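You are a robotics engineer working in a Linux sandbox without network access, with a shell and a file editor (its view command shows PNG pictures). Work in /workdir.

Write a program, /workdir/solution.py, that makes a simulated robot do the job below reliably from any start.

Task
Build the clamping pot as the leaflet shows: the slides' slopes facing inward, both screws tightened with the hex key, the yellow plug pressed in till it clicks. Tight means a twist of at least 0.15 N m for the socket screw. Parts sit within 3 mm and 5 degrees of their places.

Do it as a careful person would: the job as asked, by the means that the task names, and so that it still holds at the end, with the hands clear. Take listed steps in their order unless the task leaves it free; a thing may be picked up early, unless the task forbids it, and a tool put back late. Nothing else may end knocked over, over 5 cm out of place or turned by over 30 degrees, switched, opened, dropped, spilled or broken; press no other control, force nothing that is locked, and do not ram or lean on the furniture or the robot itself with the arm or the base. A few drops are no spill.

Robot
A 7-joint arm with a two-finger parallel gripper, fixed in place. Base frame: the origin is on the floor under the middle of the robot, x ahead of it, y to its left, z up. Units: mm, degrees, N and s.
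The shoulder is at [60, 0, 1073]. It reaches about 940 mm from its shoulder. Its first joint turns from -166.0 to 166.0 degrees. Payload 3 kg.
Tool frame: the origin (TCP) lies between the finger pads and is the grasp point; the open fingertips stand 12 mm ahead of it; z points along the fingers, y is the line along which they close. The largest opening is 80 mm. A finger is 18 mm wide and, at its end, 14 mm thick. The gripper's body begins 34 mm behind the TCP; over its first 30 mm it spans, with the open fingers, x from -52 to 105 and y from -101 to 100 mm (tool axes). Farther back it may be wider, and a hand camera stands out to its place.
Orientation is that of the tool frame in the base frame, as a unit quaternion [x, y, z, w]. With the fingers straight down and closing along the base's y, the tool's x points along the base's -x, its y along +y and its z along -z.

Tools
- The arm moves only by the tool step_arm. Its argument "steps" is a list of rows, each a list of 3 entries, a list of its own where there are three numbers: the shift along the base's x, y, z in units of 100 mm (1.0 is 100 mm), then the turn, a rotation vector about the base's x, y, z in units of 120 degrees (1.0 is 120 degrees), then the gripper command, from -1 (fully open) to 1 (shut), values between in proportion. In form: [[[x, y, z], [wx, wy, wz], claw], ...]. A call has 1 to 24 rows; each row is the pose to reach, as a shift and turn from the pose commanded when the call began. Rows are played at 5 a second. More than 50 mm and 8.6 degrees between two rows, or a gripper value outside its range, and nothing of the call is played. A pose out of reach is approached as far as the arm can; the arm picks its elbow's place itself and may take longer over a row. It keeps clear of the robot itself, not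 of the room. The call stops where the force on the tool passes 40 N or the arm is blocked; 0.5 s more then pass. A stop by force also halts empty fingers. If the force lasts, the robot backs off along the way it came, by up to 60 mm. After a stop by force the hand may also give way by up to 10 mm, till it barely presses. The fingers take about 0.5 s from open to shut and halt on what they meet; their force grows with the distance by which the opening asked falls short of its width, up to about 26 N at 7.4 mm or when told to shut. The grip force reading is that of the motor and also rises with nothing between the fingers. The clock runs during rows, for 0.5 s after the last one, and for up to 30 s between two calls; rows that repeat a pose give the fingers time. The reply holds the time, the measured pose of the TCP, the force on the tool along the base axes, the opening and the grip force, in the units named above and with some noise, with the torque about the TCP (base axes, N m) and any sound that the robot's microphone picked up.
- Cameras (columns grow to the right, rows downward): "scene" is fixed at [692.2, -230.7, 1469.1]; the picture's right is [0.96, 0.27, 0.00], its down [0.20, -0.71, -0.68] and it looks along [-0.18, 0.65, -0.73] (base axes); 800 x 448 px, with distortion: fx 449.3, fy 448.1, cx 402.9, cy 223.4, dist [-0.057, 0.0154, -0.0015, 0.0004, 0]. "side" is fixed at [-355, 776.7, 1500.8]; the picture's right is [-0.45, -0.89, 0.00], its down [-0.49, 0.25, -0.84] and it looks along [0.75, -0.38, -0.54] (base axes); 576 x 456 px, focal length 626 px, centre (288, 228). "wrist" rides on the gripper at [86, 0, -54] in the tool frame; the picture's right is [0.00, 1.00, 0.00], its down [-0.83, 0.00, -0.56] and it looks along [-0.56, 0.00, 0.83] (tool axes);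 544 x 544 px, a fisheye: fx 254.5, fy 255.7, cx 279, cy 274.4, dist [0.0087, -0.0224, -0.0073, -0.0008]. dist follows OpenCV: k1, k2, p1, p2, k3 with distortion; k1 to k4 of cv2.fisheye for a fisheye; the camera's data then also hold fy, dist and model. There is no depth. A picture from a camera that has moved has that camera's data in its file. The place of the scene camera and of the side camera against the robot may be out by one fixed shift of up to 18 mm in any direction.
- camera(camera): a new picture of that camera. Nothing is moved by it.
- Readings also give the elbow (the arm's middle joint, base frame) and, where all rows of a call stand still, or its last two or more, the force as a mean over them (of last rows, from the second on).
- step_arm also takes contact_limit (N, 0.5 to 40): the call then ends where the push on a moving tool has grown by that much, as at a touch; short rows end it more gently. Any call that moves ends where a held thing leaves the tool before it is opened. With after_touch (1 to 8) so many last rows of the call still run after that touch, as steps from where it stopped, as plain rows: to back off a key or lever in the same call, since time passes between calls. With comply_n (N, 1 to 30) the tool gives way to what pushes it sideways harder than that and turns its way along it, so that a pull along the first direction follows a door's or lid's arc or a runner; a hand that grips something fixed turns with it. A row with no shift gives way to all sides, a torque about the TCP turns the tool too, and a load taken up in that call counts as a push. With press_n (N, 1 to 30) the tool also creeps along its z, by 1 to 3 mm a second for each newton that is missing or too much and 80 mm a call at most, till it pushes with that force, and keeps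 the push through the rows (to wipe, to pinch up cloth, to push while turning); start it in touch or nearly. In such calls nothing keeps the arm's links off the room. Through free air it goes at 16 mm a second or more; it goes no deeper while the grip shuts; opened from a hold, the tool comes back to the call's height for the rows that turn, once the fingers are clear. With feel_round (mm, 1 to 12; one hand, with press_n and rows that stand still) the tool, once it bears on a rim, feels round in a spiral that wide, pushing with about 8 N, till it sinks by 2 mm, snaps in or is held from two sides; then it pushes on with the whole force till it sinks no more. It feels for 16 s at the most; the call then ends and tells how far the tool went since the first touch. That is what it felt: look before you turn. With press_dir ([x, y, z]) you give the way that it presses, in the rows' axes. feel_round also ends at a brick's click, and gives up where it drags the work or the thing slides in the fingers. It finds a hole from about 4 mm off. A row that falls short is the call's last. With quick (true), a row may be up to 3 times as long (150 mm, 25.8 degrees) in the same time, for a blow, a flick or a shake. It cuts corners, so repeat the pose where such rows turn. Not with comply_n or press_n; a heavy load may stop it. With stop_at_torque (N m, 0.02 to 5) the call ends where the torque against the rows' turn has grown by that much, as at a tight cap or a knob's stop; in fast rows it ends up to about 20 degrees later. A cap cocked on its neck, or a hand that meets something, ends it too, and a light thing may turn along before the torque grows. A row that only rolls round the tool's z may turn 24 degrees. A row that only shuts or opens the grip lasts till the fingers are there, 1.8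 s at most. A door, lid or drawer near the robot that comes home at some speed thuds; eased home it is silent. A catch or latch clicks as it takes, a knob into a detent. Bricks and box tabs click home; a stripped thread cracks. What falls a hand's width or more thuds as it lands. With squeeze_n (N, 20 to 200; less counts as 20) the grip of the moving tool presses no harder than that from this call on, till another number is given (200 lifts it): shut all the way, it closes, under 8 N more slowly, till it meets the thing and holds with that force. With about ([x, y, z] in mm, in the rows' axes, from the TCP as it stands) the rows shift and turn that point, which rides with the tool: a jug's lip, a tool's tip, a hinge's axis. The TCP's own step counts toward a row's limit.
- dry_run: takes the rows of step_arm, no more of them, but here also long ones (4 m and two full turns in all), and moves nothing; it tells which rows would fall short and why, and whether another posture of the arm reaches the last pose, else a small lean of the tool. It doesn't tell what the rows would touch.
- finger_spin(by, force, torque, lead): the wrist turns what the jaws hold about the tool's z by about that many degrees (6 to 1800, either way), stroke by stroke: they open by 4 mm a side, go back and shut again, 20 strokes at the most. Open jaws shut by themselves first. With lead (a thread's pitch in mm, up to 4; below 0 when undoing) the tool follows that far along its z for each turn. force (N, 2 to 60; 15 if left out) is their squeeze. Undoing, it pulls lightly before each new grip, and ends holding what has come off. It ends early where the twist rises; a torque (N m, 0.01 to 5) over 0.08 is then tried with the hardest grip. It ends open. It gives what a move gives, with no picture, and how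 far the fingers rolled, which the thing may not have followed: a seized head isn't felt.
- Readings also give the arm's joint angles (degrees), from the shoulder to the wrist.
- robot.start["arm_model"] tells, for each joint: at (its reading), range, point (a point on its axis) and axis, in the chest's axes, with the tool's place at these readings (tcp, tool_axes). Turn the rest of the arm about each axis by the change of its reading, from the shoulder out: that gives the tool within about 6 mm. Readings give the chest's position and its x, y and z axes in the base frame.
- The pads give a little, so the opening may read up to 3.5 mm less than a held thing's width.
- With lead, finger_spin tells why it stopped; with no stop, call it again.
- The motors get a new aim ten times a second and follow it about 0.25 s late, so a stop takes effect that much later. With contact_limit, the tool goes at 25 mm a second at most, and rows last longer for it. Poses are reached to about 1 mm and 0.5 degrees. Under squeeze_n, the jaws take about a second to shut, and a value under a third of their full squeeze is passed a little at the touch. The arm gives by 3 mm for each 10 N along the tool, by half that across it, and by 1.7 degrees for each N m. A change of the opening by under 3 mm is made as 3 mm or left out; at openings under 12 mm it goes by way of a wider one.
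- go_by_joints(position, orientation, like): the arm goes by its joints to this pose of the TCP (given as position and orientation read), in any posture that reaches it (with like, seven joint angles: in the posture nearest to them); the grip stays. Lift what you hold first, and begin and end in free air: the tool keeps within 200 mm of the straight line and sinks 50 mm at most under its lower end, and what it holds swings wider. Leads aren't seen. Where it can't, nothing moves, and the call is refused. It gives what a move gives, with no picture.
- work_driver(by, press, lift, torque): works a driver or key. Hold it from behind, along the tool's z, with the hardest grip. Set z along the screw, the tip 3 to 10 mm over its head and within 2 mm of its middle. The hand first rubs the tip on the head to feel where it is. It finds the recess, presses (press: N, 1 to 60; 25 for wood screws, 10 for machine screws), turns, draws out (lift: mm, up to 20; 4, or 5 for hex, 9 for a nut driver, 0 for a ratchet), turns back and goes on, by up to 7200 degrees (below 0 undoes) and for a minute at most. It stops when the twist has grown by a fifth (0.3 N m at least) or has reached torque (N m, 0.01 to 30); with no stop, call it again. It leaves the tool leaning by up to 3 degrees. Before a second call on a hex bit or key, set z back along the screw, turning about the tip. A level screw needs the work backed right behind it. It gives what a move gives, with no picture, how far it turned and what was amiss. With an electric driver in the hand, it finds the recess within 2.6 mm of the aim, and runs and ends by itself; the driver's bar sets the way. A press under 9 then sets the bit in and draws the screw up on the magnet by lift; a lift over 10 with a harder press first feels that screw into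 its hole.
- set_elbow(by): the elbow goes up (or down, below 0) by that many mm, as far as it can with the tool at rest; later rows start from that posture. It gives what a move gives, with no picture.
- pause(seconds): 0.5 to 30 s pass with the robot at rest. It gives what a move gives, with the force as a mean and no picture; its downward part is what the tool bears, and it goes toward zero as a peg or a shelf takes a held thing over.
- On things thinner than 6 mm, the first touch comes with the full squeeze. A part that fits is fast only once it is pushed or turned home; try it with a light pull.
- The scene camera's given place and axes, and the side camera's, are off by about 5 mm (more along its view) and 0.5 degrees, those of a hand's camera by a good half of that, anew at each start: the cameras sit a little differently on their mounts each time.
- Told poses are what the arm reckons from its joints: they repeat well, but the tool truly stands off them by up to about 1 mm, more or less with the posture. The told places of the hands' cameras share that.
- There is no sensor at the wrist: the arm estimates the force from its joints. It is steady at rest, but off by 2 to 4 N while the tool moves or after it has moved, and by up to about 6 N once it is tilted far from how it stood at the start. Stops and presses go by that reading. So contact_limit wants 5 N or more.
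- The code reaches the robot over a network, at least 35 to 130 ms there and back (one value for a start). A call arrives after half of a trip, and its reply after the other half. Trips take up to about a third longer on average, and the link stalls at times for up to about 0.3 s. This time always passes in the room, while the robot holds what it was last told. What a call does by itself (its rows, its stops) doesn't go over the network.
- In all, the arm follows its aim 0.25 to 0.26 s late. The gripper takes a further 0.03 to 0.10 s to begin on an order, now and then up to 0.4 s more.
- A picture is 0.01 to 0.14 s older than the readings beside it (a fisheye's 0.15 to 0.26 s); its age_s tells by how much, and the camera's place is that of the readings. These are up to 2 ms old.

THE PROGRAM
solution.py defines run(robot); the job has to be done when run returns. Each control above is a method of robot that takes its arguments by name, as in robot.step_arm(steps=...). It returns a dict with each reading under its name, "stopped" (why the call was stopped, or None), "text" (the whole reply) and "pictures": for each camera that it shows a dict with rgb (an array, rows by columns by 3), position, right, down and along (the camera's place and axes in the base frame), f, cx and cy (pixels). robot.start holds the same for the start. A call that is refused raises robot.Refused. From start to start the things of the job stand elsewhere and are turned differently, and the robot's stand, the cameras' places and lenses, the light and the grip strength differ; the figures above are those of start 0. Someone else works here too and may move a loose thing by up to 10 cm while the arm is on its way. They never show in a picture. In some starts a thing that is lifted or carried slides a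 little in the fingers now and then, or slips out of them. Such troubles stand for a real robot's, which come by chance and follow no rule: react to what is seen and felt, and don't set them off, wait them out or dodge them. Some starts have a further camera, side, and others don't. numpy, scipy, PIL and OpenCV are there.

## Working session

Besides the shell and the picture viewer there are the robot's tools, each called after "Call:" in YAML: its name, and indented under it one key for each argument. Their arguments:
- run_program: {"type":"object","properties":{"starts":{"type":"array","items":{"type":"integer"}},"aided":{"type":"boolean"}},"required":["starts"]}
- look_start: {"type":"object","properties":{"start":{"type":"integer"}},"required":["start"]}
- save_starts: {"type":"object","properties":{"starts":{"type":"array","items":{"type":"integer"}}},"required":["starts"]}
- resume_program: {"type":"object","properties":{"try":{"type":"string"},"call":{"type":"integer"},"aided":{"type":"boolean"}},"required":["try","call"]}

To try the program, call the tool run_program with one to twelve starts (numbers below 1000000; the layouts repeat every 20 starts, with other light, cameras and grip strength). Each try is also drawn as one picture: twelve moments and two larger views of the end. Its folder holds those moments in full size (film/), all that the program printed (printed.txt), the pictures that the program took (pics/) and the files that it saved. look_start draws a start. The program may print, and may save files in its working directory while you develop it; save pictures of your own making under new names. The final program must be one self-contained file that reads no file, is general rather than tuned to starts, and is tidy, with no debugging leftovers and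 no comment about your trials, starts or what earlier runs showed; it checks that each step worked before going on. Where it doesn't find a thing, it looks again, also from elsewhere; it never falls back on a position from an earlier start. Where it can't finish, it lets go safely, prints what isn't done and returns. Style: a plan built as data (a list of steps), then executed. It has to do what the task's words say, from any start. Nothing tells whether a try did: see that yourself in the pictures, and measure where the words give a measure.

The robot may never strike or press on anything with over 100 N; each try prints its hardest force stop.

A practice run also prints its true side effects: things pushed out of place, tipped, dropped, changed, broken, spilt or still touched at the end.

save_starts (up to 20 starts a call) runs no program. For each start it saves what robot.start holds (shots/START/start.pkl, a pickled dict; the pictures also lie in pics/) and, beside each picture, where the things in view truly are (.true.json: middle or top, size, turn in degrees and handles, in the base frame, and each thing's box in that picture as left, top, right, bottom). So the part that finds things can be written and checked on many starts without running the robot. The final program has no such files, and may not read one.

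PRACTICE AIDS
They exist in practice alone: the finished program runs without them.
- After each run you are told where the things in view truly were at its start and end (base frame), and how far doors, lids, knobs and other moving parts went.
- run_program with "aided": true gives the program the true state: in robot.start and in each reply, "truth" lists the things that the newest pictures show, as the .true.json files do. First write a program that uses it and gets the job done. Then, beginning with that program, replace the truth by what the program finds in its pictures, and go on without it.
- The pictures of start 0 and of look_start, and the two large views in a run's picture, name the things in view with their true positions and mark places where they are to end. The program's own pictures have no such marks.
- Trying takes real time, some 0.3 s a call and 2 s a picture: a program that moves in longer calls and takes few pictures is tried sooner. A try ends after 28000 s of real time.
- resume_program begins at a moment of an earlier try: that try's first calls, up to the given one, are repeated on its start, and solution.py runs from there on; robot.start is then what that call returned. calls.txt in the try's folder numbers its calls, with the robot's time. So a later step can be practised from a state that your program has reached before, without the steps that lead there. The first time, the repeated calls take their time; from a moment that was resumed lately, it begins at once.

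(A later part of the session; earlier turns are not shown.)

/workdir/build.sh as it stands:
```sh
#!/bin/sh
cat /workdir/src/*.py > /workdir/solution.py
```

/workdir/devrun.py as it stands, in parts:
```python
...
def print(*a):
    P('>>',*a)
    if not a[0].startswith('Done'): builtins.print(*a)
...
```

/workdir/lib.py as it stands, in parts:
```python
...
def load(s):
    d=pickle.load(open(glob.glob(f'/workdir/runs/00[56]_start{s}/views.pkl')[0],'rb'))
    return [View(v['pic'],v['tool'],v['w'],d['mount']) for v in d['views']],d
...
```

Call:
run_program:
  starts: [147,148,149,150,151,152,153,155,156,157,158,174]

```text
start 147: the program ran to its end; ended at 1703 s after 866 calls; force stops 0; side effects: none; picture: runs/032_start147/film.png
truly, at the start (base frame, mm): pot housing middle [481.0, 526.0, 762.0], turned 70.0 degrees; bronze slide middle [222.0, 622.0, 748.0], turned 143.0 degrees; die spring middle [306.0, 597.0, 760.0], turned 44.0 degrees; bronze slide middle [318.0, 674.0, 760.0], turned -134.0 degrees; die spring middle [342.0, 632.0, 760.0], turned 44.0 degrees; bronze slide middle [276.0, 654.0, 760.0], turned -42.0 degrees; die spring middle [377.0, 667.0, 760.0], turned 44.0 degrees; bronze slide middle [281.0, 744.0, 748.0], turned -113.0 degrees; die spring middle [413.0, 702.0, 760.0], turned 44.0 degrees; centre bush middle [561.0, 391.0, 779.0], turned -45.0 degrees; pot cover middle [656.0, 423.0, 780.0], turned -45.0 degrees; dowel pin middle [457.0, 313.0, 755.0], turned -173.0 degrees; dowel pin middle [529.0, 240.0, 755.0], turned 83.0 degrees; socket screw middle [523.0, 363.0, 763.0], turned -45.0 degrees; socket screw middle [644.0, 274.0, 745.0], turned 63.0 degrees; chip plug middle [564.0, 260.0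, 766.0], turned -45.0 degrees
truly, at the end (base frame, mm): pot housing middle [481.0, 526.0, 762.0], turned 70.0 degrees; bronze slide middle [490.0, 550.0, 785.0], turned 69.0 degrees; die spring middle [526.0, 510.0, 785.0], turned 69.0 degrees; bronze slide middle [472.0, 501.0, 785.0], turned -110.0 degrees; die spring middle [465.0, 481.0, 785.0], turned -20.0 degrees; bronze slide middle [505.0, 517.0, 785.0], turned -20.0 degrees; die spring middle [437.0, 542.0, 785.0], turned 71.0 degrees; bronze slide middle [457.0, 535.0, 785.0], turned 160.0 degrees; die spring middle [497.0, 570.0, 785.0], turned -21.0 degrees; centre bush middle [481.0, 526.0, 787.0], turned -20.0 degrees; pot cover middle [481.0, 526.0, 800.0], turned -110.0 degrees; dowel pin middle [462.0, 568.0, 787.0], turned -148.0 degrees; dowel pin middle [501.0, 485.0, 787.0], turned 149.0 degrees; socket screw middle [523.0, 545.0, 794.0], turned 164.0 degrees; socket screw middle [439.0, 507.0, 794.0], turned 98.0 degrees; chip plug middle [481.0, 526.0, 818.0], turned -17.0 degrees
Done: find the parts.
Done: put the bush into the bore.
Done: put the slides into the channels, slopes inward.
Done: put the springs behind the slides.
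Done: put the pins into the green holes.
Done: put the cover on the pins.
Done: put the screws into their holes.
Mishap: the key has swung in the fingers.
Done: free the hand.
Mishap: the key has swung in the fingers.
Done: free the hand.
Done: tighten both screws with the hex key.
Done: put the key back.
Done: put the plug into the cover.
Done: press the plug in till it clicks.
Done: leave the key as it stood.

start 148: the program ran to its end; ended at 1541 s after 781 calls; force stops 0; side effects: none; picture: runs/032_start148/film.png
truly, at the start (base frame, mm): pot housing middle [542.0, 525.0, 762.0], turned 74.0 degrees; bronze slide middle [334.0, 627.0, 760.0], turned -41.0 degrees; die spring middle [378.0, 589.0, 760.0], turned 49.0 degrees; bronze slide middle [367.0, 664.0, 760.0], turned -41.0 degrees; die spring middle [411.0, 626.0, 760.0], turned 49.0 degrees; bronze slide middle [400.0, 694.0, 760.0], turned 126.0 degrees; die spring middle [443.0, 664.0, 760.0], turned 49.0 degrees; bronze slide middle [325.0, 699.0, 748.0], turned -92.0 degrees; die spring middle [476.0, 702.0, 760.0], turned 49.0 degrees; centre bush middle [631.0, 391.0, 779.0], turned -45.0 degrees; pot cover middle [727.0, 423.0, 780.0], turned -45.0 degrees; dowel pin middle [563.0, 332.0, 761.0], turned -45.0 degrees; dowel pin middle [643.0, 212.0, 755.0], turned -166.0 degrees; socket screw middle [565.0, 275.0, 745.0], turned -173.0 degrees; socket screw middle [622.0, 335.0, 763.0], turned -45.0 degrees; chip plug middle [635.0, 260.0, 766.0], turned -45.0 degrees
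truly, at the end (base frame, mm): pot housing middle [542.0, 525.0, 762.0], turned 74.0 degrees; bronze slide middle [535.0, 500.0, 785.0], turned -105.0 degrees; die spring middle [588.0, 512.0, 785.0], turned -106.0 degrees; bronze slide middle [568.0, 518.0, 785.0], turned -16.0 degrees; die spring middle [556.0, 571.0, 785.0], turned -16.0 degrees; bronze slide middle [549.0, 550.0, 785.0], turned 74.0 degrees; die spring middle [529.0, 479.0, 785.0], turned -15.0 degrees; bronze slide middle [518.0, 532.0, 785.0], turned 164.0 degrees; die spring middle [497.0, 538.0, 785.0], turned 74.0 degrees; centre bush middle [543.0, 525.0, 787.0], turned -38.0 degrees; pot cover middle [543.0, 526.0, 800.0], turned 74.0 degrees; dowel pin middle [520.0, 566.0, 787.0], turned 40.0 degrees; dowel pin middle [565.0, 485.0, 787.0], turned -164.0 degrees; socket screw middle [502.0, 503.0, 794.0], turned 111.0 degrees; socket screw middle [583.0, 548.0, 794.0], turned -87.0 degrees; chip plug middle [543.0, 526.0, 819.0], turned -18.0 degrees
Done: find the parts.
Done: put the bush into the bore.
Done: put the slides into the channels, slopes inward.
Done: put the springs behind the slides.
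Done: put the pins into the green holes.
Done: put the cover on the pins.
Done: put the screws into their holes.
Done: tighten both screws with the hex key.
Done: put the key back.
Done: put the plug into the cover.
Done: press the plug in till it clicks.
Done: leave the key as it stood.

start 149: the program ran to its end; ended at 1743 s after 844 calls; force stops 0; side effects: none; picture: runs/032_start149/film.png
truly, at the start (base frame, mm): pot housing middle [426.0, 405.0, 762.0], turned -52.0 degrees; bronze slide middle [206.0, 554.0, 760.0], turned 139.0 degrees; die spring middle [271.0, 494.0, 760.0], turned 45.0 degrees; bronze slide middle [264.0, 571.0, 760.0], turned -44.0 degrees; die spring middle [306.0, 530.0, 760.0], turned 45.0 degrees; bronze slide middle [308.0, 624.0, 760.0], turned 128.0 degrees; die spring middle [341.0, 566.0, 760.0], turned 45.0 degrees; bronze slide middle [392.0, 566.0, 760.0], turned 97.0 degrees; die spring middle [376.0, 602.0, 760.0], turned 45.0 degrees; centre bush middle [525.0, 285.0, 779.0], turned -45.0 degrees; pot cover middle [621.0, 317.0, 780.0], turned -45.0 degrees; dowel pin middle [451.0, 267.0, 755.0], turned 15.0 degrees; dowel pin middle [641.0, 416.0, 755.0], turned 40.0 degrees; socket screw middle [488.0, 257.0, 763.0], turned -45.0 degrees; socket screw middle [595.0, 150.0, 745.0], turned 175.0 degrees; chip plug middle [529.0, 154.0, 766.0], turned -45.0 degrees
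truly, at the end (base frame, mm): pot housing middle [426.0, 405.0, 762.0], turned -52.0 degrees; bronze slide middle [442.0, 385.0, 785.0], turned -52.0 degrees; die spring middle [455.0, 368.0, 785.0], turned 37.0 degrees; bronze slide middle [405.0, 389.0, 785.0], turned -143.0 degrees; die spring middle [388.0, 376.0, 785.0], turned -53.0 degrees; bronze slide middle [410.0, 426.0, 785.0], turned 128.0 degrees; die spring middle [397.0, 443.0, 785.0], turned 38.0 degrees; bronze slide middle [447.0, 421.0, 785.0], turned 37.0 degrees; die spring middle [464.0, 434.0, 785.0], turned -53.0 degrees; centre bush middle [425.0, 405.0, 787.0], turned -30.0 degrees; pot cover middle [425.0, 405.0, 800.0], turned -52.0 degrees; dowel pin middle [471.0, 399.0, 787.0], turned -111.0 degrees; dowel pin middle [380.0, 411.0, 788.0], turned 161.0 degrees; socket screw middle [432.0, 451.0, 794.0], turned -163.0 degrees; socket screw middle [420.0, 360.0, 794.0], turned -172.0 degrees; chip plug middle [426.0, 405.0, 819.0], turned 5.0 degrees
Done: find the parts.
Done: put the bush into the bore.
Mishap: stopped in row 12: the held thing left the tool; the commanded pose is now the measured one.
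Done: free the hand.
Done: find the parts.
Done: put the slides into the channels, slopes inward.
Done: put the springs behind the slides.
Done: put the pins into the green holes.
Done: put the cover on the pins.
Done: put the screws into their holes.
Done: tighten both screws with the hex key.
Done: put the key back.
Done: put the plug into the cover.
Done: press the plug in till it clicks.
Done: leave the key as it stood.

start 150: the program ran to its end; ended at 1580 s after 789 calls; force stops 0; side effects: none; picture: runs/032_start150/film.png
truly, at the start (base frame, mm): pot housing middle [581.0, 437.0, 762.0], turned -47.0 degrees; bronze slide middle [368.0, 559.0, 760.0], turned 80.0 degrees; die spring middle [416.0, 489.0, 760.0], turned 44.0 degrees; bronze slide middle [410.0, 547.0, 760.0], turned 134.0 degrees; die spring middle [451.0, 525.0, 760.0], turned 44.0 degrees; bronze slide middle [446.0, 647.0, 760.0], turned 171.0 degrees; die spring middle [486.0, 560.0, 760.0], turned 44.0 degrees; bronze slide middle [386.0, 619.0, 751.0], turned 174.0 degrees; die spring middle [522.0, 595.0, 760.0], turned 44.0 degrees; centre bush middle [665.0, 275.0, 779.0], turned -33.0 degrees; pot cover middle [752.0, 326.0, 780.0], turned -33.0 degrees; dowel pin middle [610.0, 203.0, 761.0], turned -33.0 degrees; dowel pin middle [643.0, 181.0, 761.0], turned -33.0 degrees; socket screw middle [552.0, 216.0, 745.0], turned -83.0 degrees; socket screw middle [835.0, 228.0, 745.0], turned -49.0 degrees; chip plug middle [695.0, 147.0, 766.0], turned -33.0 degrees
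truly, at the end (base frame, mm): pot housing middle [581.0, 437.0, 762.0], turned -47.0 degrees; bronze slide middle [563.0, 456.0, 785.0], turned 133.0 degrees; die spring middle [546.0, 405.0, 785.0], turned -47.0 degrees; bronze slide middle [600.0, 454.0, 785.0], turned 43.0 degrees; die spring middle [549.0, 472.0, 785.0], turned 43.0 degrees; bronze slide middle [562.0, 419.0, 785.0], turned -137.0 degrees; die spring middle [616.0, 469.0, 785.0], turned -47.0 degrees; bronze slide middle [598.0, 418.0, 785.0], turned -47.0 degrees; die spring middle [612.0, 402.0, 785.0], turned 43.0 degrees; centre bush middle [581.0, 436.0, 787.0], turned 43.0 degrees; pot cover middle [581.0, 436.0, 800.0], turned -47.0 degrees; socket screw middle [579.0, 391.0, 794.0], turned 156.0 degrees; socket screw middle [583.0, 483.0, 794.0], turned 12.0 degrees; chip plug middle [581.0, 436.0, 818.0], turned -13.0 degrees; orange hex key middle [724.0, 192.0, 800.0], turned -123.0 degrees; cover board middle [715.0, 269.0, 764.0], turned -33.0 degrees
Done: find the parts.
Done: put the bush into the bore.
Done: put the slides into the channels, slopes inward.
Done: put the springs behind the slides.
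Done: put the pins into the green holes.
Done: put the cover on the pins.
Done: put the screws into their holes.
Done: tighten both screws with the hex key.
Done: put the key back.
Done: put the plug into the cover.
Done: press the plug in till it clicks.
Done: leave the key as it stood.

start 151: the program ran to its end; ended at 1526 s after 767 calls; force stops 0; side effects: none; picture: runs/032_start151/film.png
truly, at the start (base frame, mm): pot housing middle [430.0, 433.0, 762.0], turned -45.0 degrees; bronze slide middle [233.0, 530.0, 760.0], turned -45.0 degrees; die spring middle [274.0, 489.0, 760.0], turned 45.0 degrees; bronze slide middle [216.0, 588.0, 748.0], turned -131.0 degrees; die spring middle [310.0, 525.0, 760.0], turned 45.0 degrees; bronze slide middle [304.0, 601.0, 760.0], turned -45.0 degrees; die spring middle [345.0, 560.0, 760.0], turned 45.0 degrees; bronze slide middle [180.0, 516.0, 748.0], turned 102.0 degrees; die spring middle [380.0, 595.0, 760.0], turned 45.0 degrees; centre bush middle [520.0, 301.0, 779.0], turned -48.0 degrees; pot cover middle [617.0, 328.0, 780.0], turned -48.0 degrees; dowel pin middle [449.0, 245.0, 761.0], turned -48.0 degrees; dowel pin middle [426.0, 209.0, 755.0], turned -13.0 degrees; socket screw middle [482.0, 275.0, 763.0], turned -48.0 degrees; socket screw middle [508.0, 245.0, 763.0], turned -48.0 degrees; chip plug middle [517.0, 170.0, 766.0], turned -48.0 degrees
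truly, at the end (base frame, mm): pot housing middle [430.0, 433.0, 762.0], turned -45.0 degrees; bronze slide middle [412.0, 415.0, 785.0], turned -135.0 degrees; die spring middle [463.0, 467.0, 785.0], turned -45.0 degrees; bronze slide middle [412.0, 452.0, 785.0], turned 135.0 degrees; die spring middle [396.0, 467.0, 785.0], turned 45.0 degrees; bronze slide middle [448.0, 415.0, 785.0], turned -45.0 degrees; die spring middle [464.0, 399.0, 785.0], turned 45.0 degrees; bronze slide middle [449.0, 452.0, 785.0], turned 45.0 degrees; die spring middle [396.0, 400.0, 785.0], turned -45.0 degrees; centre bush middle [430.0, 433.0, 787.0], turned -31.0 degrees; pot cover middle [430.0, 433.0, 800.0], turned -45.0 degrees; dowel pin middle [476.0, 433.0, 787.0], turned -71.0 degrees; dowel pin middle [384.0, 433.0, 787.0], turned -56.0 degrees; socket screw middle [430.0, 479.0, 794.0], turned -168.0 degrees; socket screw middle [430.0, 387.0, 794.0], turned -75.0 degrees; chip plug middle [430.0, 433.0, 818.0], turned -13.0 degrees
Done: find the parts.
Done: put the bush into the bore.
Done: put the slides into the channels, slopes inward.
Done: put the springs behind the slides.
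Done: put the pins into the green holes.
Done: put the cover on the pins.
Done: put the screws into their holes.
Done: tighten both screws with the hex key.
Done: put the key back.
Done: put the plug into the cover.
Done: press the plug in till it clicks.
Done: leave the key as it stood.

start 152: the program ran to its end; ended at 1864 s after 988 calls; force stops 0; side effects: none; picture: runs/032_start152/film.png
truly, at the start (base frame, mm): pot housing middle [529.0, 391.0, 762.0], turned -40.0 degrees; bronze slide middle [325.0, 532.0, 760.0], turned 150.0 degrees; die spring middle [382.0, 460.0, 760.0], turned 47.0 degrees; bronze slide middle [384.0, 558.0, 760.0], turned 53.0 degrees; die spring middle [416.0, 497.0, 760.0], turned 47.0 degrees; bronze slide middle [423.0, 599.0, 760.0], turned 131.0 degrees; die spring middle [450.0, 533.0, 760.0], turned 47.0 degrees; bronze slide middle [500.0, 627.0, 746.0], turned 50.0 degrees; die spring middle [484.0, 570.0, 760.0], turned 47.0 degrees; centre bush middle [631.0, 249.0, 779.0], turned -45.0 degrees; pot cover middle [727.0, 281.0, 780.0], turned -45.0 degrees; dowel pin middle [516.0, 199.0, 755.0], turned -73.0 degrees; dowel pin middle [656.0, 84.0, 755.0], turned -167.0 degrees; socket screw middle [588.0, 266.0, 745.0], turned 168.0 degrees; socket screw middle [622.0, 194.0, 763.0], turned -45.0 degrees; chip plug middle [635.0, 119.0, 766.0], turned -45.0 degrees
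truly, at the end (base frame, mm): pot housing middle [529.0, 391.0, 762.0], turned -40.0 degrees; bronze slide middle [548.0, 375.0, 785.0], turned -39.0 degrees; die spring middle [560.0, 429.0, 785.0], turned -40.0 degrees; bronze slide middle [545.0, 411.0, 785.0], turned 51.0 degrees; die spring middle [565.0, 361.0, 785.0], turned 51.0 degrees; bronze slide middle [509.0, 408.0, 785.0], turned 140.0 degrees; die spring middle [498.0, 354.0, 785.0], turned -39.0 degrees; bronze slide middle [512.0, 371.0, 785.0], turned -129.0 degrees; die spring middle [492.0, 422.0, 785.0], turned -130.0 degrees; centre bush middle [528.0, 391.0, 787.0], turned 29.0 degrees; pot cover middle [529.0, 391.0, 800.0], turned -40.0 degrees; dowel pin middle [483.0, 387.0, 787.0], turned -39.0 degrees; dowel pin middle [574.0, 395.0, 787.0], turned -121.0 degrees; socket screw middle [533.0, 345.0, 794.0], turned 160.0 degrees; socket screw middle [524.0, 437.0, 794.0], turned -60.0 degrees; chip plug middle [529.0, 391.0, 818.0], turned -31.0 degrees
Done: find the parts.
Done: put the bush into the bore.
Done: put the slides into the channels, slopes inward.
Done: put the springs behind the slides.
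Done: put the pins into the green holes.
Done: put the cover on the pins.
Mishap: the camera lost sight of the screw.
Done: free the hand.
Mishap: no screw could be taken.
Done: free the hand.
Done: find the parts.
Done: put the screws into their holes.
Done: tighten both screws with the hex key.
Done: put the key back.
Done: put the plug into the cover.
Done: press the plug in till it clicks.
Done: leave the key as it stood.

start 153: the program ran to its end; ended at 1469 s after 788 calls; force stops 0; side effects: none; picture: runs/032_start153/film.png
truly, at the start (base frame, mm): pot housing middle [384.0, 447.0, 762.0], turned 51.0 degrees; bronze slide middle [205.0, 565.0, 760.0], turned 161.0 degrees; die spring middle [238.0, 528.0, 760.0], turned 46.0 degrees; bronze slide middle [247.0, 606.0, 760.0], turned 9.0 degrees; die spring middle [272.0, 564.0, 760.0], turned 46.0 degrees; bronze slide middle [265.0, 640.0, 760.0], turned -44.0 degrees; die spring middle [307.0, 600.0, 760.0], turned 46.0 degrees; bronze slide middle [331.0, 714.0, 748.0], turned -76.0 degrees; die spring middle [342.0, 636.0, 760.0], turned 46.0 degrees; centre bush middle [490.0, 320.0, 779.0], turned -45.0 degrees; pot cover middle [586.0, 352.0, 780.0], turned -45.0 degrees; dowel pin middle [423.0, 317.0, 755.0], turned -55.0 degrees; dowel pin middle [450.0, 233.0, 761.0], turned -45.0 degrees; socket screw middle [453.0, 293.0, 763.0], turned -45.0 degrees; socket screw middle [636.0, 270.0, 745.0], turned -71.0 degrees; chip plug middle [494.0, 189.0, 766.0], turned -45.0 degrees
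truly, at the end (base frame, mm): pot housing middle [384.0, 447.0, 762.0], turned 51.0 degrees; bronze slide middle [400.0, 468.0, 785.0], turned 51.0 degrees; die spring middle [354.0, 411.0, 785.0], turned -40.0 degrees; bronze slide middle [367.0, 427.0, 785.0], turned -130.0 degrees; die spring middle [346.0, 477.0, 785.0], turned 51.0 degrees; bronze slide middle [404.0, 431.0, 785.0], turned -39.0 degrees; die spring middle [414.0, 485.0, 785.0], turned -37.0 degrees; bronze slide middle [363.0, 464.0, 785.0], turned 141.0 degrees; die spring middle [421.0, 417.0, 785.0], turned 51.0 degrees; centre bush middle [383.0, 447.0, 787.0], turned -27.0 degrees; pot cover middle [384.0, 447.0, 800.0], turned 50.0 degrees; dowel pin middle [379.0, 493.0, 787.0], turned -99.0 degrees; dowel pin middle [388.0, 401.0, 787.0], turned 20.0 degrees; socket screw middle [338.0, 443.0, 794.0], turned 152.0 degrees; socket screw middle [429.0, 452.0, 794.0], turned -108.0 degrees; chip plug middle [384.0, 447.0, 818.0], turned -8.0 degrees
Done: find the parts.
Done: put the bush into the bore.
Done: put the slides into the channels, slopes inward.
Done: put the springs behind the slides.
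Done: put the pins into the green holes.
Done: put the cover on the pins.
Done: put the screws into their holes.
Done: tighten both screws with the hex key.
Done: put the key back.
Done: put the plug into the cover.
Done: press the plug in till it clicks.
Done: leave the key as it stood.

start 155: the program ran to its end; ended at 1662 s after 837 calls; force stops 0; side effects: none; picture: runs/032_start155/film.png
truly, at the start (base frame, mm): pot housing middle [462.0, 526.0, 762.0], turned -57.0 degrees; bronze slide middle [293.0, 636.0, 760.0], turned -55.0 degrees; die spring middle [328.0, 614.0, 760.0], turned 54.0 degrees; bronze slide middle [293.0, 699.0, 760.0], turned 173.0 degrees; die spring middle [358.0, 655.0, 760.0], turned 54.0 degrees; bronze slide middle [340.0, 729.0, 760.0], turned -36.0 degrees; die spring middle [387.0, 695.0, 760.0], turned 54.0 degrees; bronze slide middle [369.0, 770.0, 760.0], turned -36.0 degrees; die spring middle [416.0, 736.0, 760.0], turned 54.0 degrees; centre bush middle [561.0, 391.0, 779.0], turned -45.0 degrees; pot cover middle [656.0, 423.0, 780.0], turned -45.0 degrees; dowel pin middle [451.0, 345.0, 755.0], turned 105.0 degrees; dowel pin middle [471.0, 300.0, 755.0], turned -172.0 degrees; socket screw middle [523.0, 363.0, 763.0], turned -45.0 degrees; socket screw middle [667.0, 291.0, 745.0], turned -3.0 degrees; chip plug middle [564.0, 260.0, 766.0], turned -45.0 degrees
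truly, at the end (base frame, mm): pot housing middle [462.0, 526.0, 762.0], turned -57.0 degrees; bronze slide middle [477.0, 505.0, 785.0], turned -56.0 degrees; die spring middle [488.0, 486.0, 785.0], turned 33.0 degrees; bronze slide middle [448.0, 548.0, 785.0], turned 124.0 degrees; die spring middle [437.0, 566.0, 785.0], turned 34.0 degrees; bronze slide middle [484.0, 541.0, 785.0], turned 33.0 degrees; die spring middle [502.0, 553.0, 785.0], turned -57.0 degrees; bronze slide middle [441.0, 512.0, 785.0], turned -146.0 degrees; die spring middle [423.0, 500.0, 785.0], turned 124.0 degrees; centre bush middle [462.0, 526.0, 787.0], turned -34.0 degrees; pot cover middle [462.0, 526.0, 800.0], turned -56.0 degrees; dowel pin middle [417.0, 535.0, 787.0], turned 137.0 degrees; dowel pin middle [507.0, 517.0, 787.0], turned -45.0 degrees; socket screw middle [472.0, 571.0, 794.0], turned -161.0 degrees; socket screw middle [453.0, 481.0, 794.0], turned 155.0 degrees; chip plug middle [462.0, 526.0, 818.0], turned -15.0 degrees
Done: find the parts.
Done: put the bush into the bore.
Done: put the slides into the channels, slopes inward.
Mishap: the spring slipped out.
Done: free the hand.
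Done: find the parts.
Done: put the springs behind the slides.
Done: put the pins into the green holes.
Done: put the cover on the pins.
Done: put the screws into their holes.
Done: tighten both screws with the hex key.
Done: put the key back.
Done: put the plug into the cover.
Done: press the plug in till it clicks.
Done: leave the key as it stood.

start 156: the program ran to its end; ended at 1683 s after 845 calls; force stops 0; side effects: none; picture: runs/032_start156/film.png
truly, at the start (base frame, mm): pot housing middle [597.0, 448.0, 762.0], turned 57.0 degrees; bronze slide middle [384.0, 580.0, 760.0], turned -80.0 degrees; die spring middle [427.0, 515.0, 760.0], turned 43.0 degrees; bronze slide middle [423.0, 592.0, 760.0], turned -46.0 degrees; die spring middle [463.0, 550.0, 760.0], turned 43.0 degrees; bronze slide middle [460.0, 626.0, 760.0], turned -46.0 degrees; die spring middle [500.0, 584.0, 760.0], turned 43.0 degrees; bronze slide middle [479.0, 691.0, 760.0], turned 68.0 degrees; die spring middle [536.0, 619.0, 760.0], turned 43.0 degrees; centre bush middle [667.0, 285.0, 779.0], turned -45.0 degrees; pot cover middle [762.0, 317.0, 780.0], turned -45.0 degrees; dowel pin middle [620.0, 301.0, 755.0], turned -90.0 degrees; dowel pin middle [553.0, 223.0, 755.0], turned 54.0 degrees; socket screw middle [629.0, 257.0, 763.0], turned -45.0 degrees; socket screw middle [658.0, 229.0, 763.0], turned -45.0 degrees; chip plug middle [676.0, 96.0, 754.0], turned 33.0 degrees
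truly, at the end (base frame, mm): pot housing middle [597.0, 448.0, 762.0], turned 57.0 degrees; bronze slide middle [575.0, 463.0, 785.0], turned 147.0 degrees; die spring middle [571.0, 408.0, 785.0], turned -33.0 degrees; bronze slide middle [582.0, 426.0, 785.0], turned -123.0 degrees; die spring middle [622.0, 488.0, 785.0], turned -33.0 degrees; bronze slide middle [618.0, 434.0, 785.0], turned -33.0 degrees; die spring middle [636.0, 422.0, 785.0], turned 57.0 degrees; bronze slide middle [611.0, 470.0, 785.0], turned 57.0 degrees; die spring middle [557.0, 474.0, 785.0], turned -123.0 degrees; centre bush middle [597.0, 448.0, 787.0], turned -33.0 degrees; pot cover middle [597.0, 448.0, 800.0], turned 57.0 degrees; dowel pin middle [587.0, 493.0, 787.0], turned -112.0 degrees; dowel pin middle [606.0, 403.0, 787.0], turned 136.0 degrees; socket screw middle [552.0, 439.0, 794.0], turned 157.0 degrees; socket screw middle [642.0, 458.0, 794.0], turned -126.0 degrees; chip plug middle [597.0, 448.0, 819.0], turned -1.0 degrees
Done: find the parts.
Done: put the bush into the bore.
Done: put the slides into the channels, slopes inward.
Done: put the springs behind the slides.
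Mishap: no pin could be taken.
Done: free the hand.
Done: find the parts.
Done: put the pins into the green holes.
Done: put the cover on the pins.
Done: put the screws into their holes.
Done: tighten both screws with the hex key.
Done: put the key back.
Done: put the plug into the cover.
Done: press the plug in till it clicks.
Done: leave the key as it stood.

start 157: the program ran to its end; ended at 1508 s after 774 calls; force stops 0; side effects: none; picture: runs/032_start157/film.png
truly, at the start (base frame, mm): pot housing middle [567.0, 418.0, 762.0], turned -57.0 degrees; bronze slide middle [465.0, 634.0, 760.0], turned 154.0 degrees; die spring middle [416.0, 489.0, 760.0], turned 45.0 degrees; bronze slide middle [369.0, 525.0, 760.0], turned 107.0 degrees; die spring middle [451.0, 525.0, 760.0], turned 45.0 degrees; bronze slide middle [445.0, 601.0, 760.0], turned -45.0 degrees; die spring middle [486.0, 560.0, 760.0], turned 45.0 degrees; bronze slide middle [373.0, 610.0, 751.0], turned -47.0 degrees; die spring middle [522.0, 595.0, 760.0], turned 45.0 degrees; centre bush middle [667.0, 285.0, 779.0], turned -45.0 degrees; pot cover middle [762.0, 317.0, 780.0], turned -45.0 degrees; dowel pin middle [603.0, 165.0, 755.0], turned -57.0 degrees; dowel pin middle [634.0, 140.0, 755.0], turned -127.0 degrees; socket screw middle [629.0, 257.0, 763.0], turned -45.0 degrees; socket screw middle [730.0, 154.0, 745.0], turned -17.0 degrees; chip plug middle [670.0, 154.0, 766.0], turned -45.0 degrees
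truly, at the end (base frame, mm): pot housing middle [567.0, 418.0, 762.0], turned -57.0 degrees; bronze slide middle [553.0, 440.0, 785.0], turned 124.0 degrees; die spring middle [607.0, 444.0, 785.0], turned -57.0 degrees; bronze slide middle [589.0, 432.0, 785.0], turned 33.0 degrees; die spring middle [527.0, 393.0, 785.0], turned -57.0 degrees; bronze slide middle [545.0, 404.0, 785.0], turned -147.0 degrees; die spring middle [541.0, 458.0, 785.0], turned 34.0 degrees; bronze slide middle [581.0, 396.0, 785.0], turned -57.0 degrees; die spring middle [593.0, 379.0, 785.0], turned 33.0 degrees; centre bush middle [567.0, 418.0, 787.0], turned -57.0 degrees; pot cover middle [567.0, 418.0, 800.0], turned -57.0 degrees; dowel pin middle [522.0, 428.0, 787.0], turned -116.0 degrees; dowel pin middle [612.0, 409.0, 787.0], turned -4.0 degrees; socket screw middle [576.0, 463.0, 794.0], turned -161.0 degrees; socket screw middle [557.0, 373.0, 794.0], turned 131.0 degrees; chip plug middle [567.0, 418.0, 819.0], turned -29.0 degrees
Done: find the parts.
Done: put the bush into the bore.
Done: put the slides into the channels, slopes inward.
Done: put the springs behind the slides.
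Done: put the pins into the green holes.
Done: put the cover on the pins.
Done: put the screws into their holes.
Done: tighten both screws with the hex key.
Done: put the key back.
Done: put the plug into the cover.
Done: press the plug in till it clicks.
Done: leave the key as it stood.

start 158: the program ran to its end; ended at 1526 s after 794 calls; force stops 0; side effects: none; picture: runs/032_start158/film.png
truly, at the start (base frame, mm): pot housing middle [559.0, 486.0, 762.0], turned 148.0 degrees; bronze slide middle [336.0, 555.0, 760.0], turned 135.0 degrees; die spring middle [384.0, 552.0, 760.0], turned 56.0 degrees; bronze slide middle [361.0, 613.0, 760.0], turned -89.0 degrees; die spring middle [412.0, 594.0, 760.0], turned 56.0 degrees; bronze slide middle [392.0, 668.0, 760.0], turned -34.0 degrees; die spring middle [440.0, 635.0, 760.0], turned 56.0 degrees; bronze slide middle [444.0, 705.0, 760.0], turned -101.0 degrees; die spring middle [468.0, 677.0, 760.0], turned 56.0 degrees; centre bush middle [632.0, 320.0, 779.0], turned -45.0 degrees; pot cover middle [727.0, 352.0, 780.0], turned -45.0 degrees; dowel pin middle [552.0, 298.0, 755.0], turned 131.0 degrees; dowel pin middle [586.0, 341.0, 755.0], turned -110.0 degrees; socket screw middle [651.0, 399.0, 745.0], turned -26.0 degrees; socket screw middle [803.0, 284.0, 745.0], turned -53.0 degrees; chip plug middle [571.0, 181.0, 749.0], turned -145.0 degrees
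truly, at the end (base frame, mm): pot housing middle [559.0, 486.0, 762.0], turned 148.0 degrees; bronze slide middle [573.0, 508.0, 785.0], turned 58.0 degrees; die spring middle [599.0, 460.0, 785.0], turned 58.0 degrees; bronze slide middle [537.0, 500.0, 785.0], turned 148.0 degrees; die spring middle [534.0, 445.0, 785.0], turned -32.0 degrees; bronze slide middle [582.0, 472.0, 785.0], turned -32.0 degrees; die spring middle [519.0, 511.0, 785.0], turned 58.0 degrees; bronze slide middle [546.0, 463.0, 785.0], turned -122.0 degrees; die spring middle [585.0, 526.0, 785.0], turned 148.0 degrees; centre bush middle [559.0, 485.0, 787.0], turned 43.0 degrees; pot cover middle [559.0, 485.0, 800.0], turned -32.0 degrees; dowel pin middle [604.0, 496.0, 787.0], turned 116.0 degrees; dowel pin middle [515.0, 475.0, 787.0], turned -52.0 degrees; socket screw middle [570.0, 441.0, 794.0], turned -145.0 degrees; socket screw middle [549.0, 531.0, 794.0], turned 12.0 degrees; chip plug middle [560.0, 485.0, 819.0], turned -118.0 degrees
Done: find the parts.
Done: put the bush into the bore.
Done: put the slides into the channels, slopes inward.
Done: put the springs behind the slides.
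Done: put the pins into the green holes.
Done: put the cover on the pins.
Mishap: the camera lost sight of the screw.
Done: free the hand.
Done: put the screws into their holes.
Done: tighten both screws with the hex key.
Done: put the key back.
Done: put the plug into the cover.
Done: press the plug in till it clicks.
Done: leave the key as it stood.

start 174: the program ran to its end; ended at 1455 s after 756 calls; force stops 0; side effects: none; picture: runs/032_start174/film.png
truly, at the start (base frame, mm): pot housing middle [575.0, 348.0, 762.0], turned 69.0 degrees; bronze slide middle [371.0, 460.0, 760.0], turned -47.0 degrees; die spring middle [410.0, 417.0, 760.0], turned 43.0 degrees; bronze slide middle [407.0, 494.0, 760.0], turned -47.0 degrees; die spring middle [447.0, 451.0, 760.0], turned 43.0 degrees; bronze slide middle [412.0, 564.0, 748.0], turned -134.0 degrees; die spring middle [484.0, 485.0, 760.0], turned 43.0 degrees; bronze slide middle [374.0, 541.0, 748.0], turned -136.0 degrees; die spring middle [520.0, 519.0, 760.0], turned 43.0 degrees; centre bush middle [664.0, 167.0, 779.0], turned -39.0 degrees; pot cover middle [755.0, 208.0, 780.0], turned -39.0 degrees; dowel pin middle [601.0, 101.0, 761.0], turned -39.0 degrees; dowel pin middle [632.0, 76.0, 761.0], turned -39.0 degrees; socket screw middle [629.0, 135.0, 763.0], turned -39.0 degrees; socket screw middle [660.0, 110.0, 763.0], turned -39.0 degrees; chip plug middle [680.0, 37.0, 766.0], turned -39.0 degrees
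truly, at the end (base frame, mm): pot housing middle [575.0, 348.0, 762.0], turned 69.0 degrees; bronze slide middle [551.0, 357.0, 785.0], turned 159.0 degrees; die spring middle [559.0, 304.0, 785.0], turned -21.0 degrees; bronze slide middle [566.0, 324.0, 785.0], turned -111.0 degrees; die spring middle [593.0, 392.0, 785.0], turned -21.0 degrees; bronze slide middle [585.0, 373.0, 785.0], turned 68.0 degrees; die spring middle [620.0, 332.0, 785.0], turned -111.0 degrees; bronze slide middle [599.0, 339.0, 785.0], turned -21.0 degrees; die spring middle [531.0, 365.0, 785.0], turned -111.0 degrees; centre bush middle [575.0, 348.0, 787.0], turned 47.0 degrees; pot cover middle [576.0, 348.0, 800.0], turned 69.0 degrees; dowel pin middle [594.0, 306.0, 787.0], turned 36.0 degrees; dowel pin middle [556.0, 390.0, 787.0], turned 53.0 degrees; socket screw middle [533.0, 329.0, 794.0], turned -107.0 degrees; socket screw middle [617.0, 367.0, 794.0], turned -99.0 degrees; chip plug middle [576.0, 349.0, 819.0], turned -76.0 degrees
Done: find the parts.
Done: put the bush into the bore.
Done: put the slides into the channels, slopes inward.
Done: put the springs behind the slides.
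Done: put the pins into the green holes.
Done: put the cover on the pins.
Done: put the screws into their holes.
Done: tighten both screws with the hex key.
Done: put the key back.
Done: put the plug into the cover.
Done: press the plug in till it clicks.
Done: leave the key as it stood.
```

View /workdir/runs/032_start150/film.png

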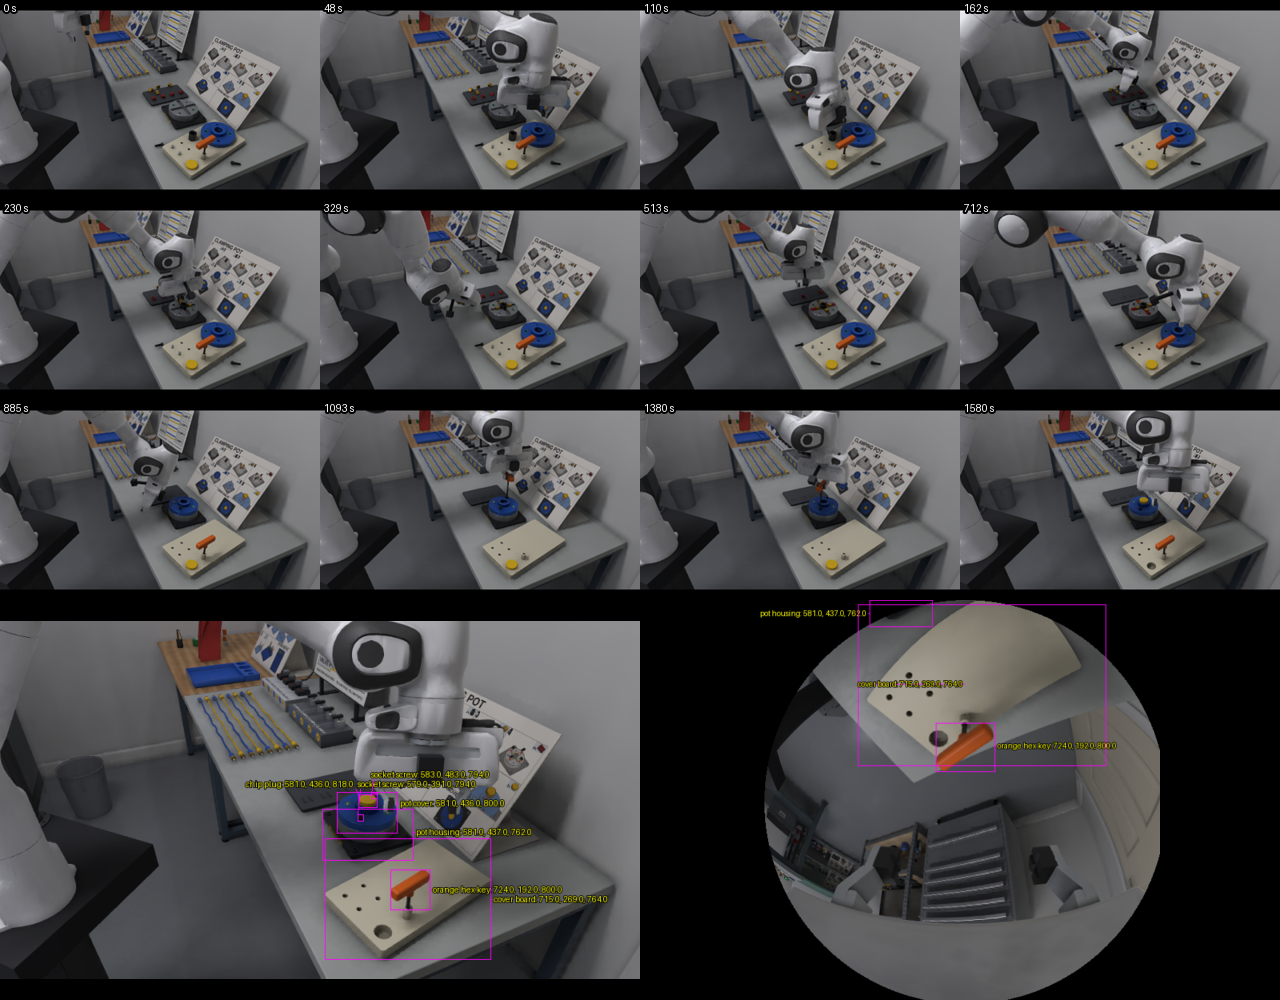

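```bash
cd /workdir; cp solution.py good_032.py; ls runs/032_start150 runs/032_start150/film; ls runs/032_start150/pics | wc -l; du -sh runs; df -h /workdir | tail -1
```

```text
runs/032_start150:
calls.txt
film
film.png
pics
printed.txt
solution.py

runs/032_start150/film:
00_0s.png
01_48s.png
02_110s.png
03_162s.png
04_230s.png
05_329s.png
06_513s.png
07_712s.png
08_885s.png
09_1093s.png
10_1380s.png
11_1580s.png
352
9.9G	runs
/dev/vda        252G   12G   70G  15% /
```

```bash
cd /workdir && python3 - <<'E'
import glob,cv2,numpy as np,json
fs=sorted(glob.glob('runs/032_start150/pics/*_wrist.png'),key=lambda f:int(f.split('/')[-1].split('_')[0]))
out=[]
for f in fs[-14:]:
    j=json.load(open(f[:-3]+'json')); p=np.array(j['position'])
    if np.hypot(p[0]-581,p[1]-437)<130: out.append(cv2.resize(cv2.convertScaleAbs(cv2.imread(f),alpha=1.4),(640,640)))
out=out[-4:]
print(len(out)); cv2.imwrite('/tmp/a.png',np.vstack([np.hstack(out[:2]),np.hstack(out[2:])]))
E
```

```text
4
```

View /tmp/a.png

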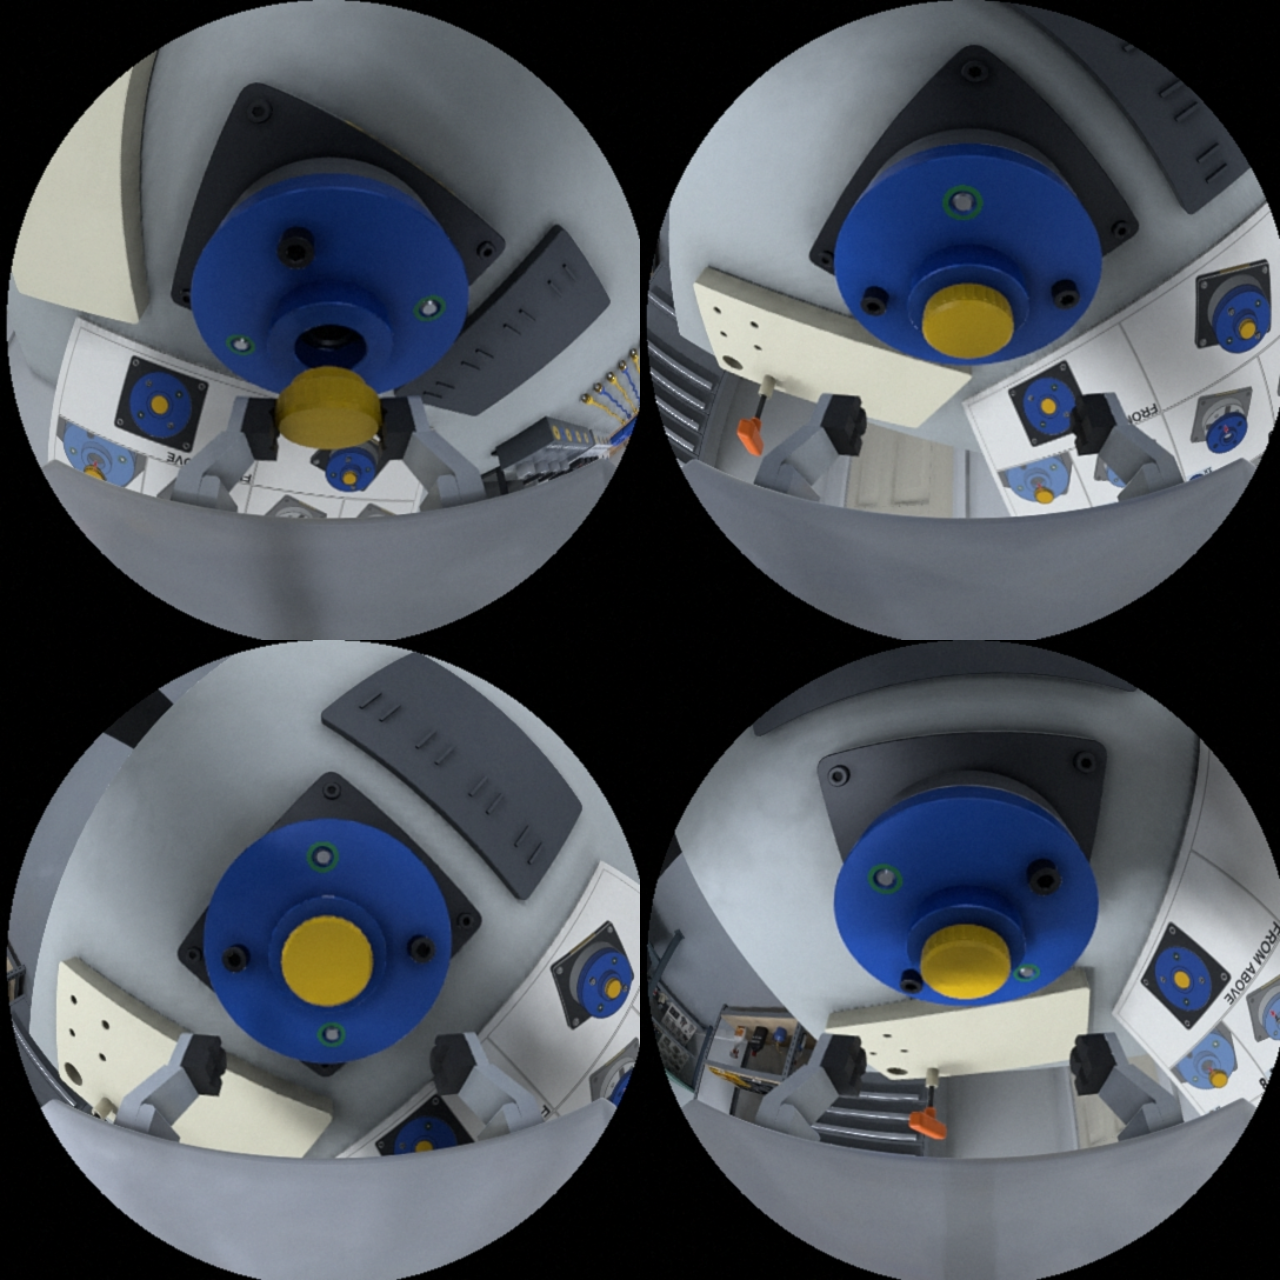

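```bash
cd /workdir && echo "exec(open('/workdir/devrun.py').read())" > solution.py
```

```text
(no output)
```

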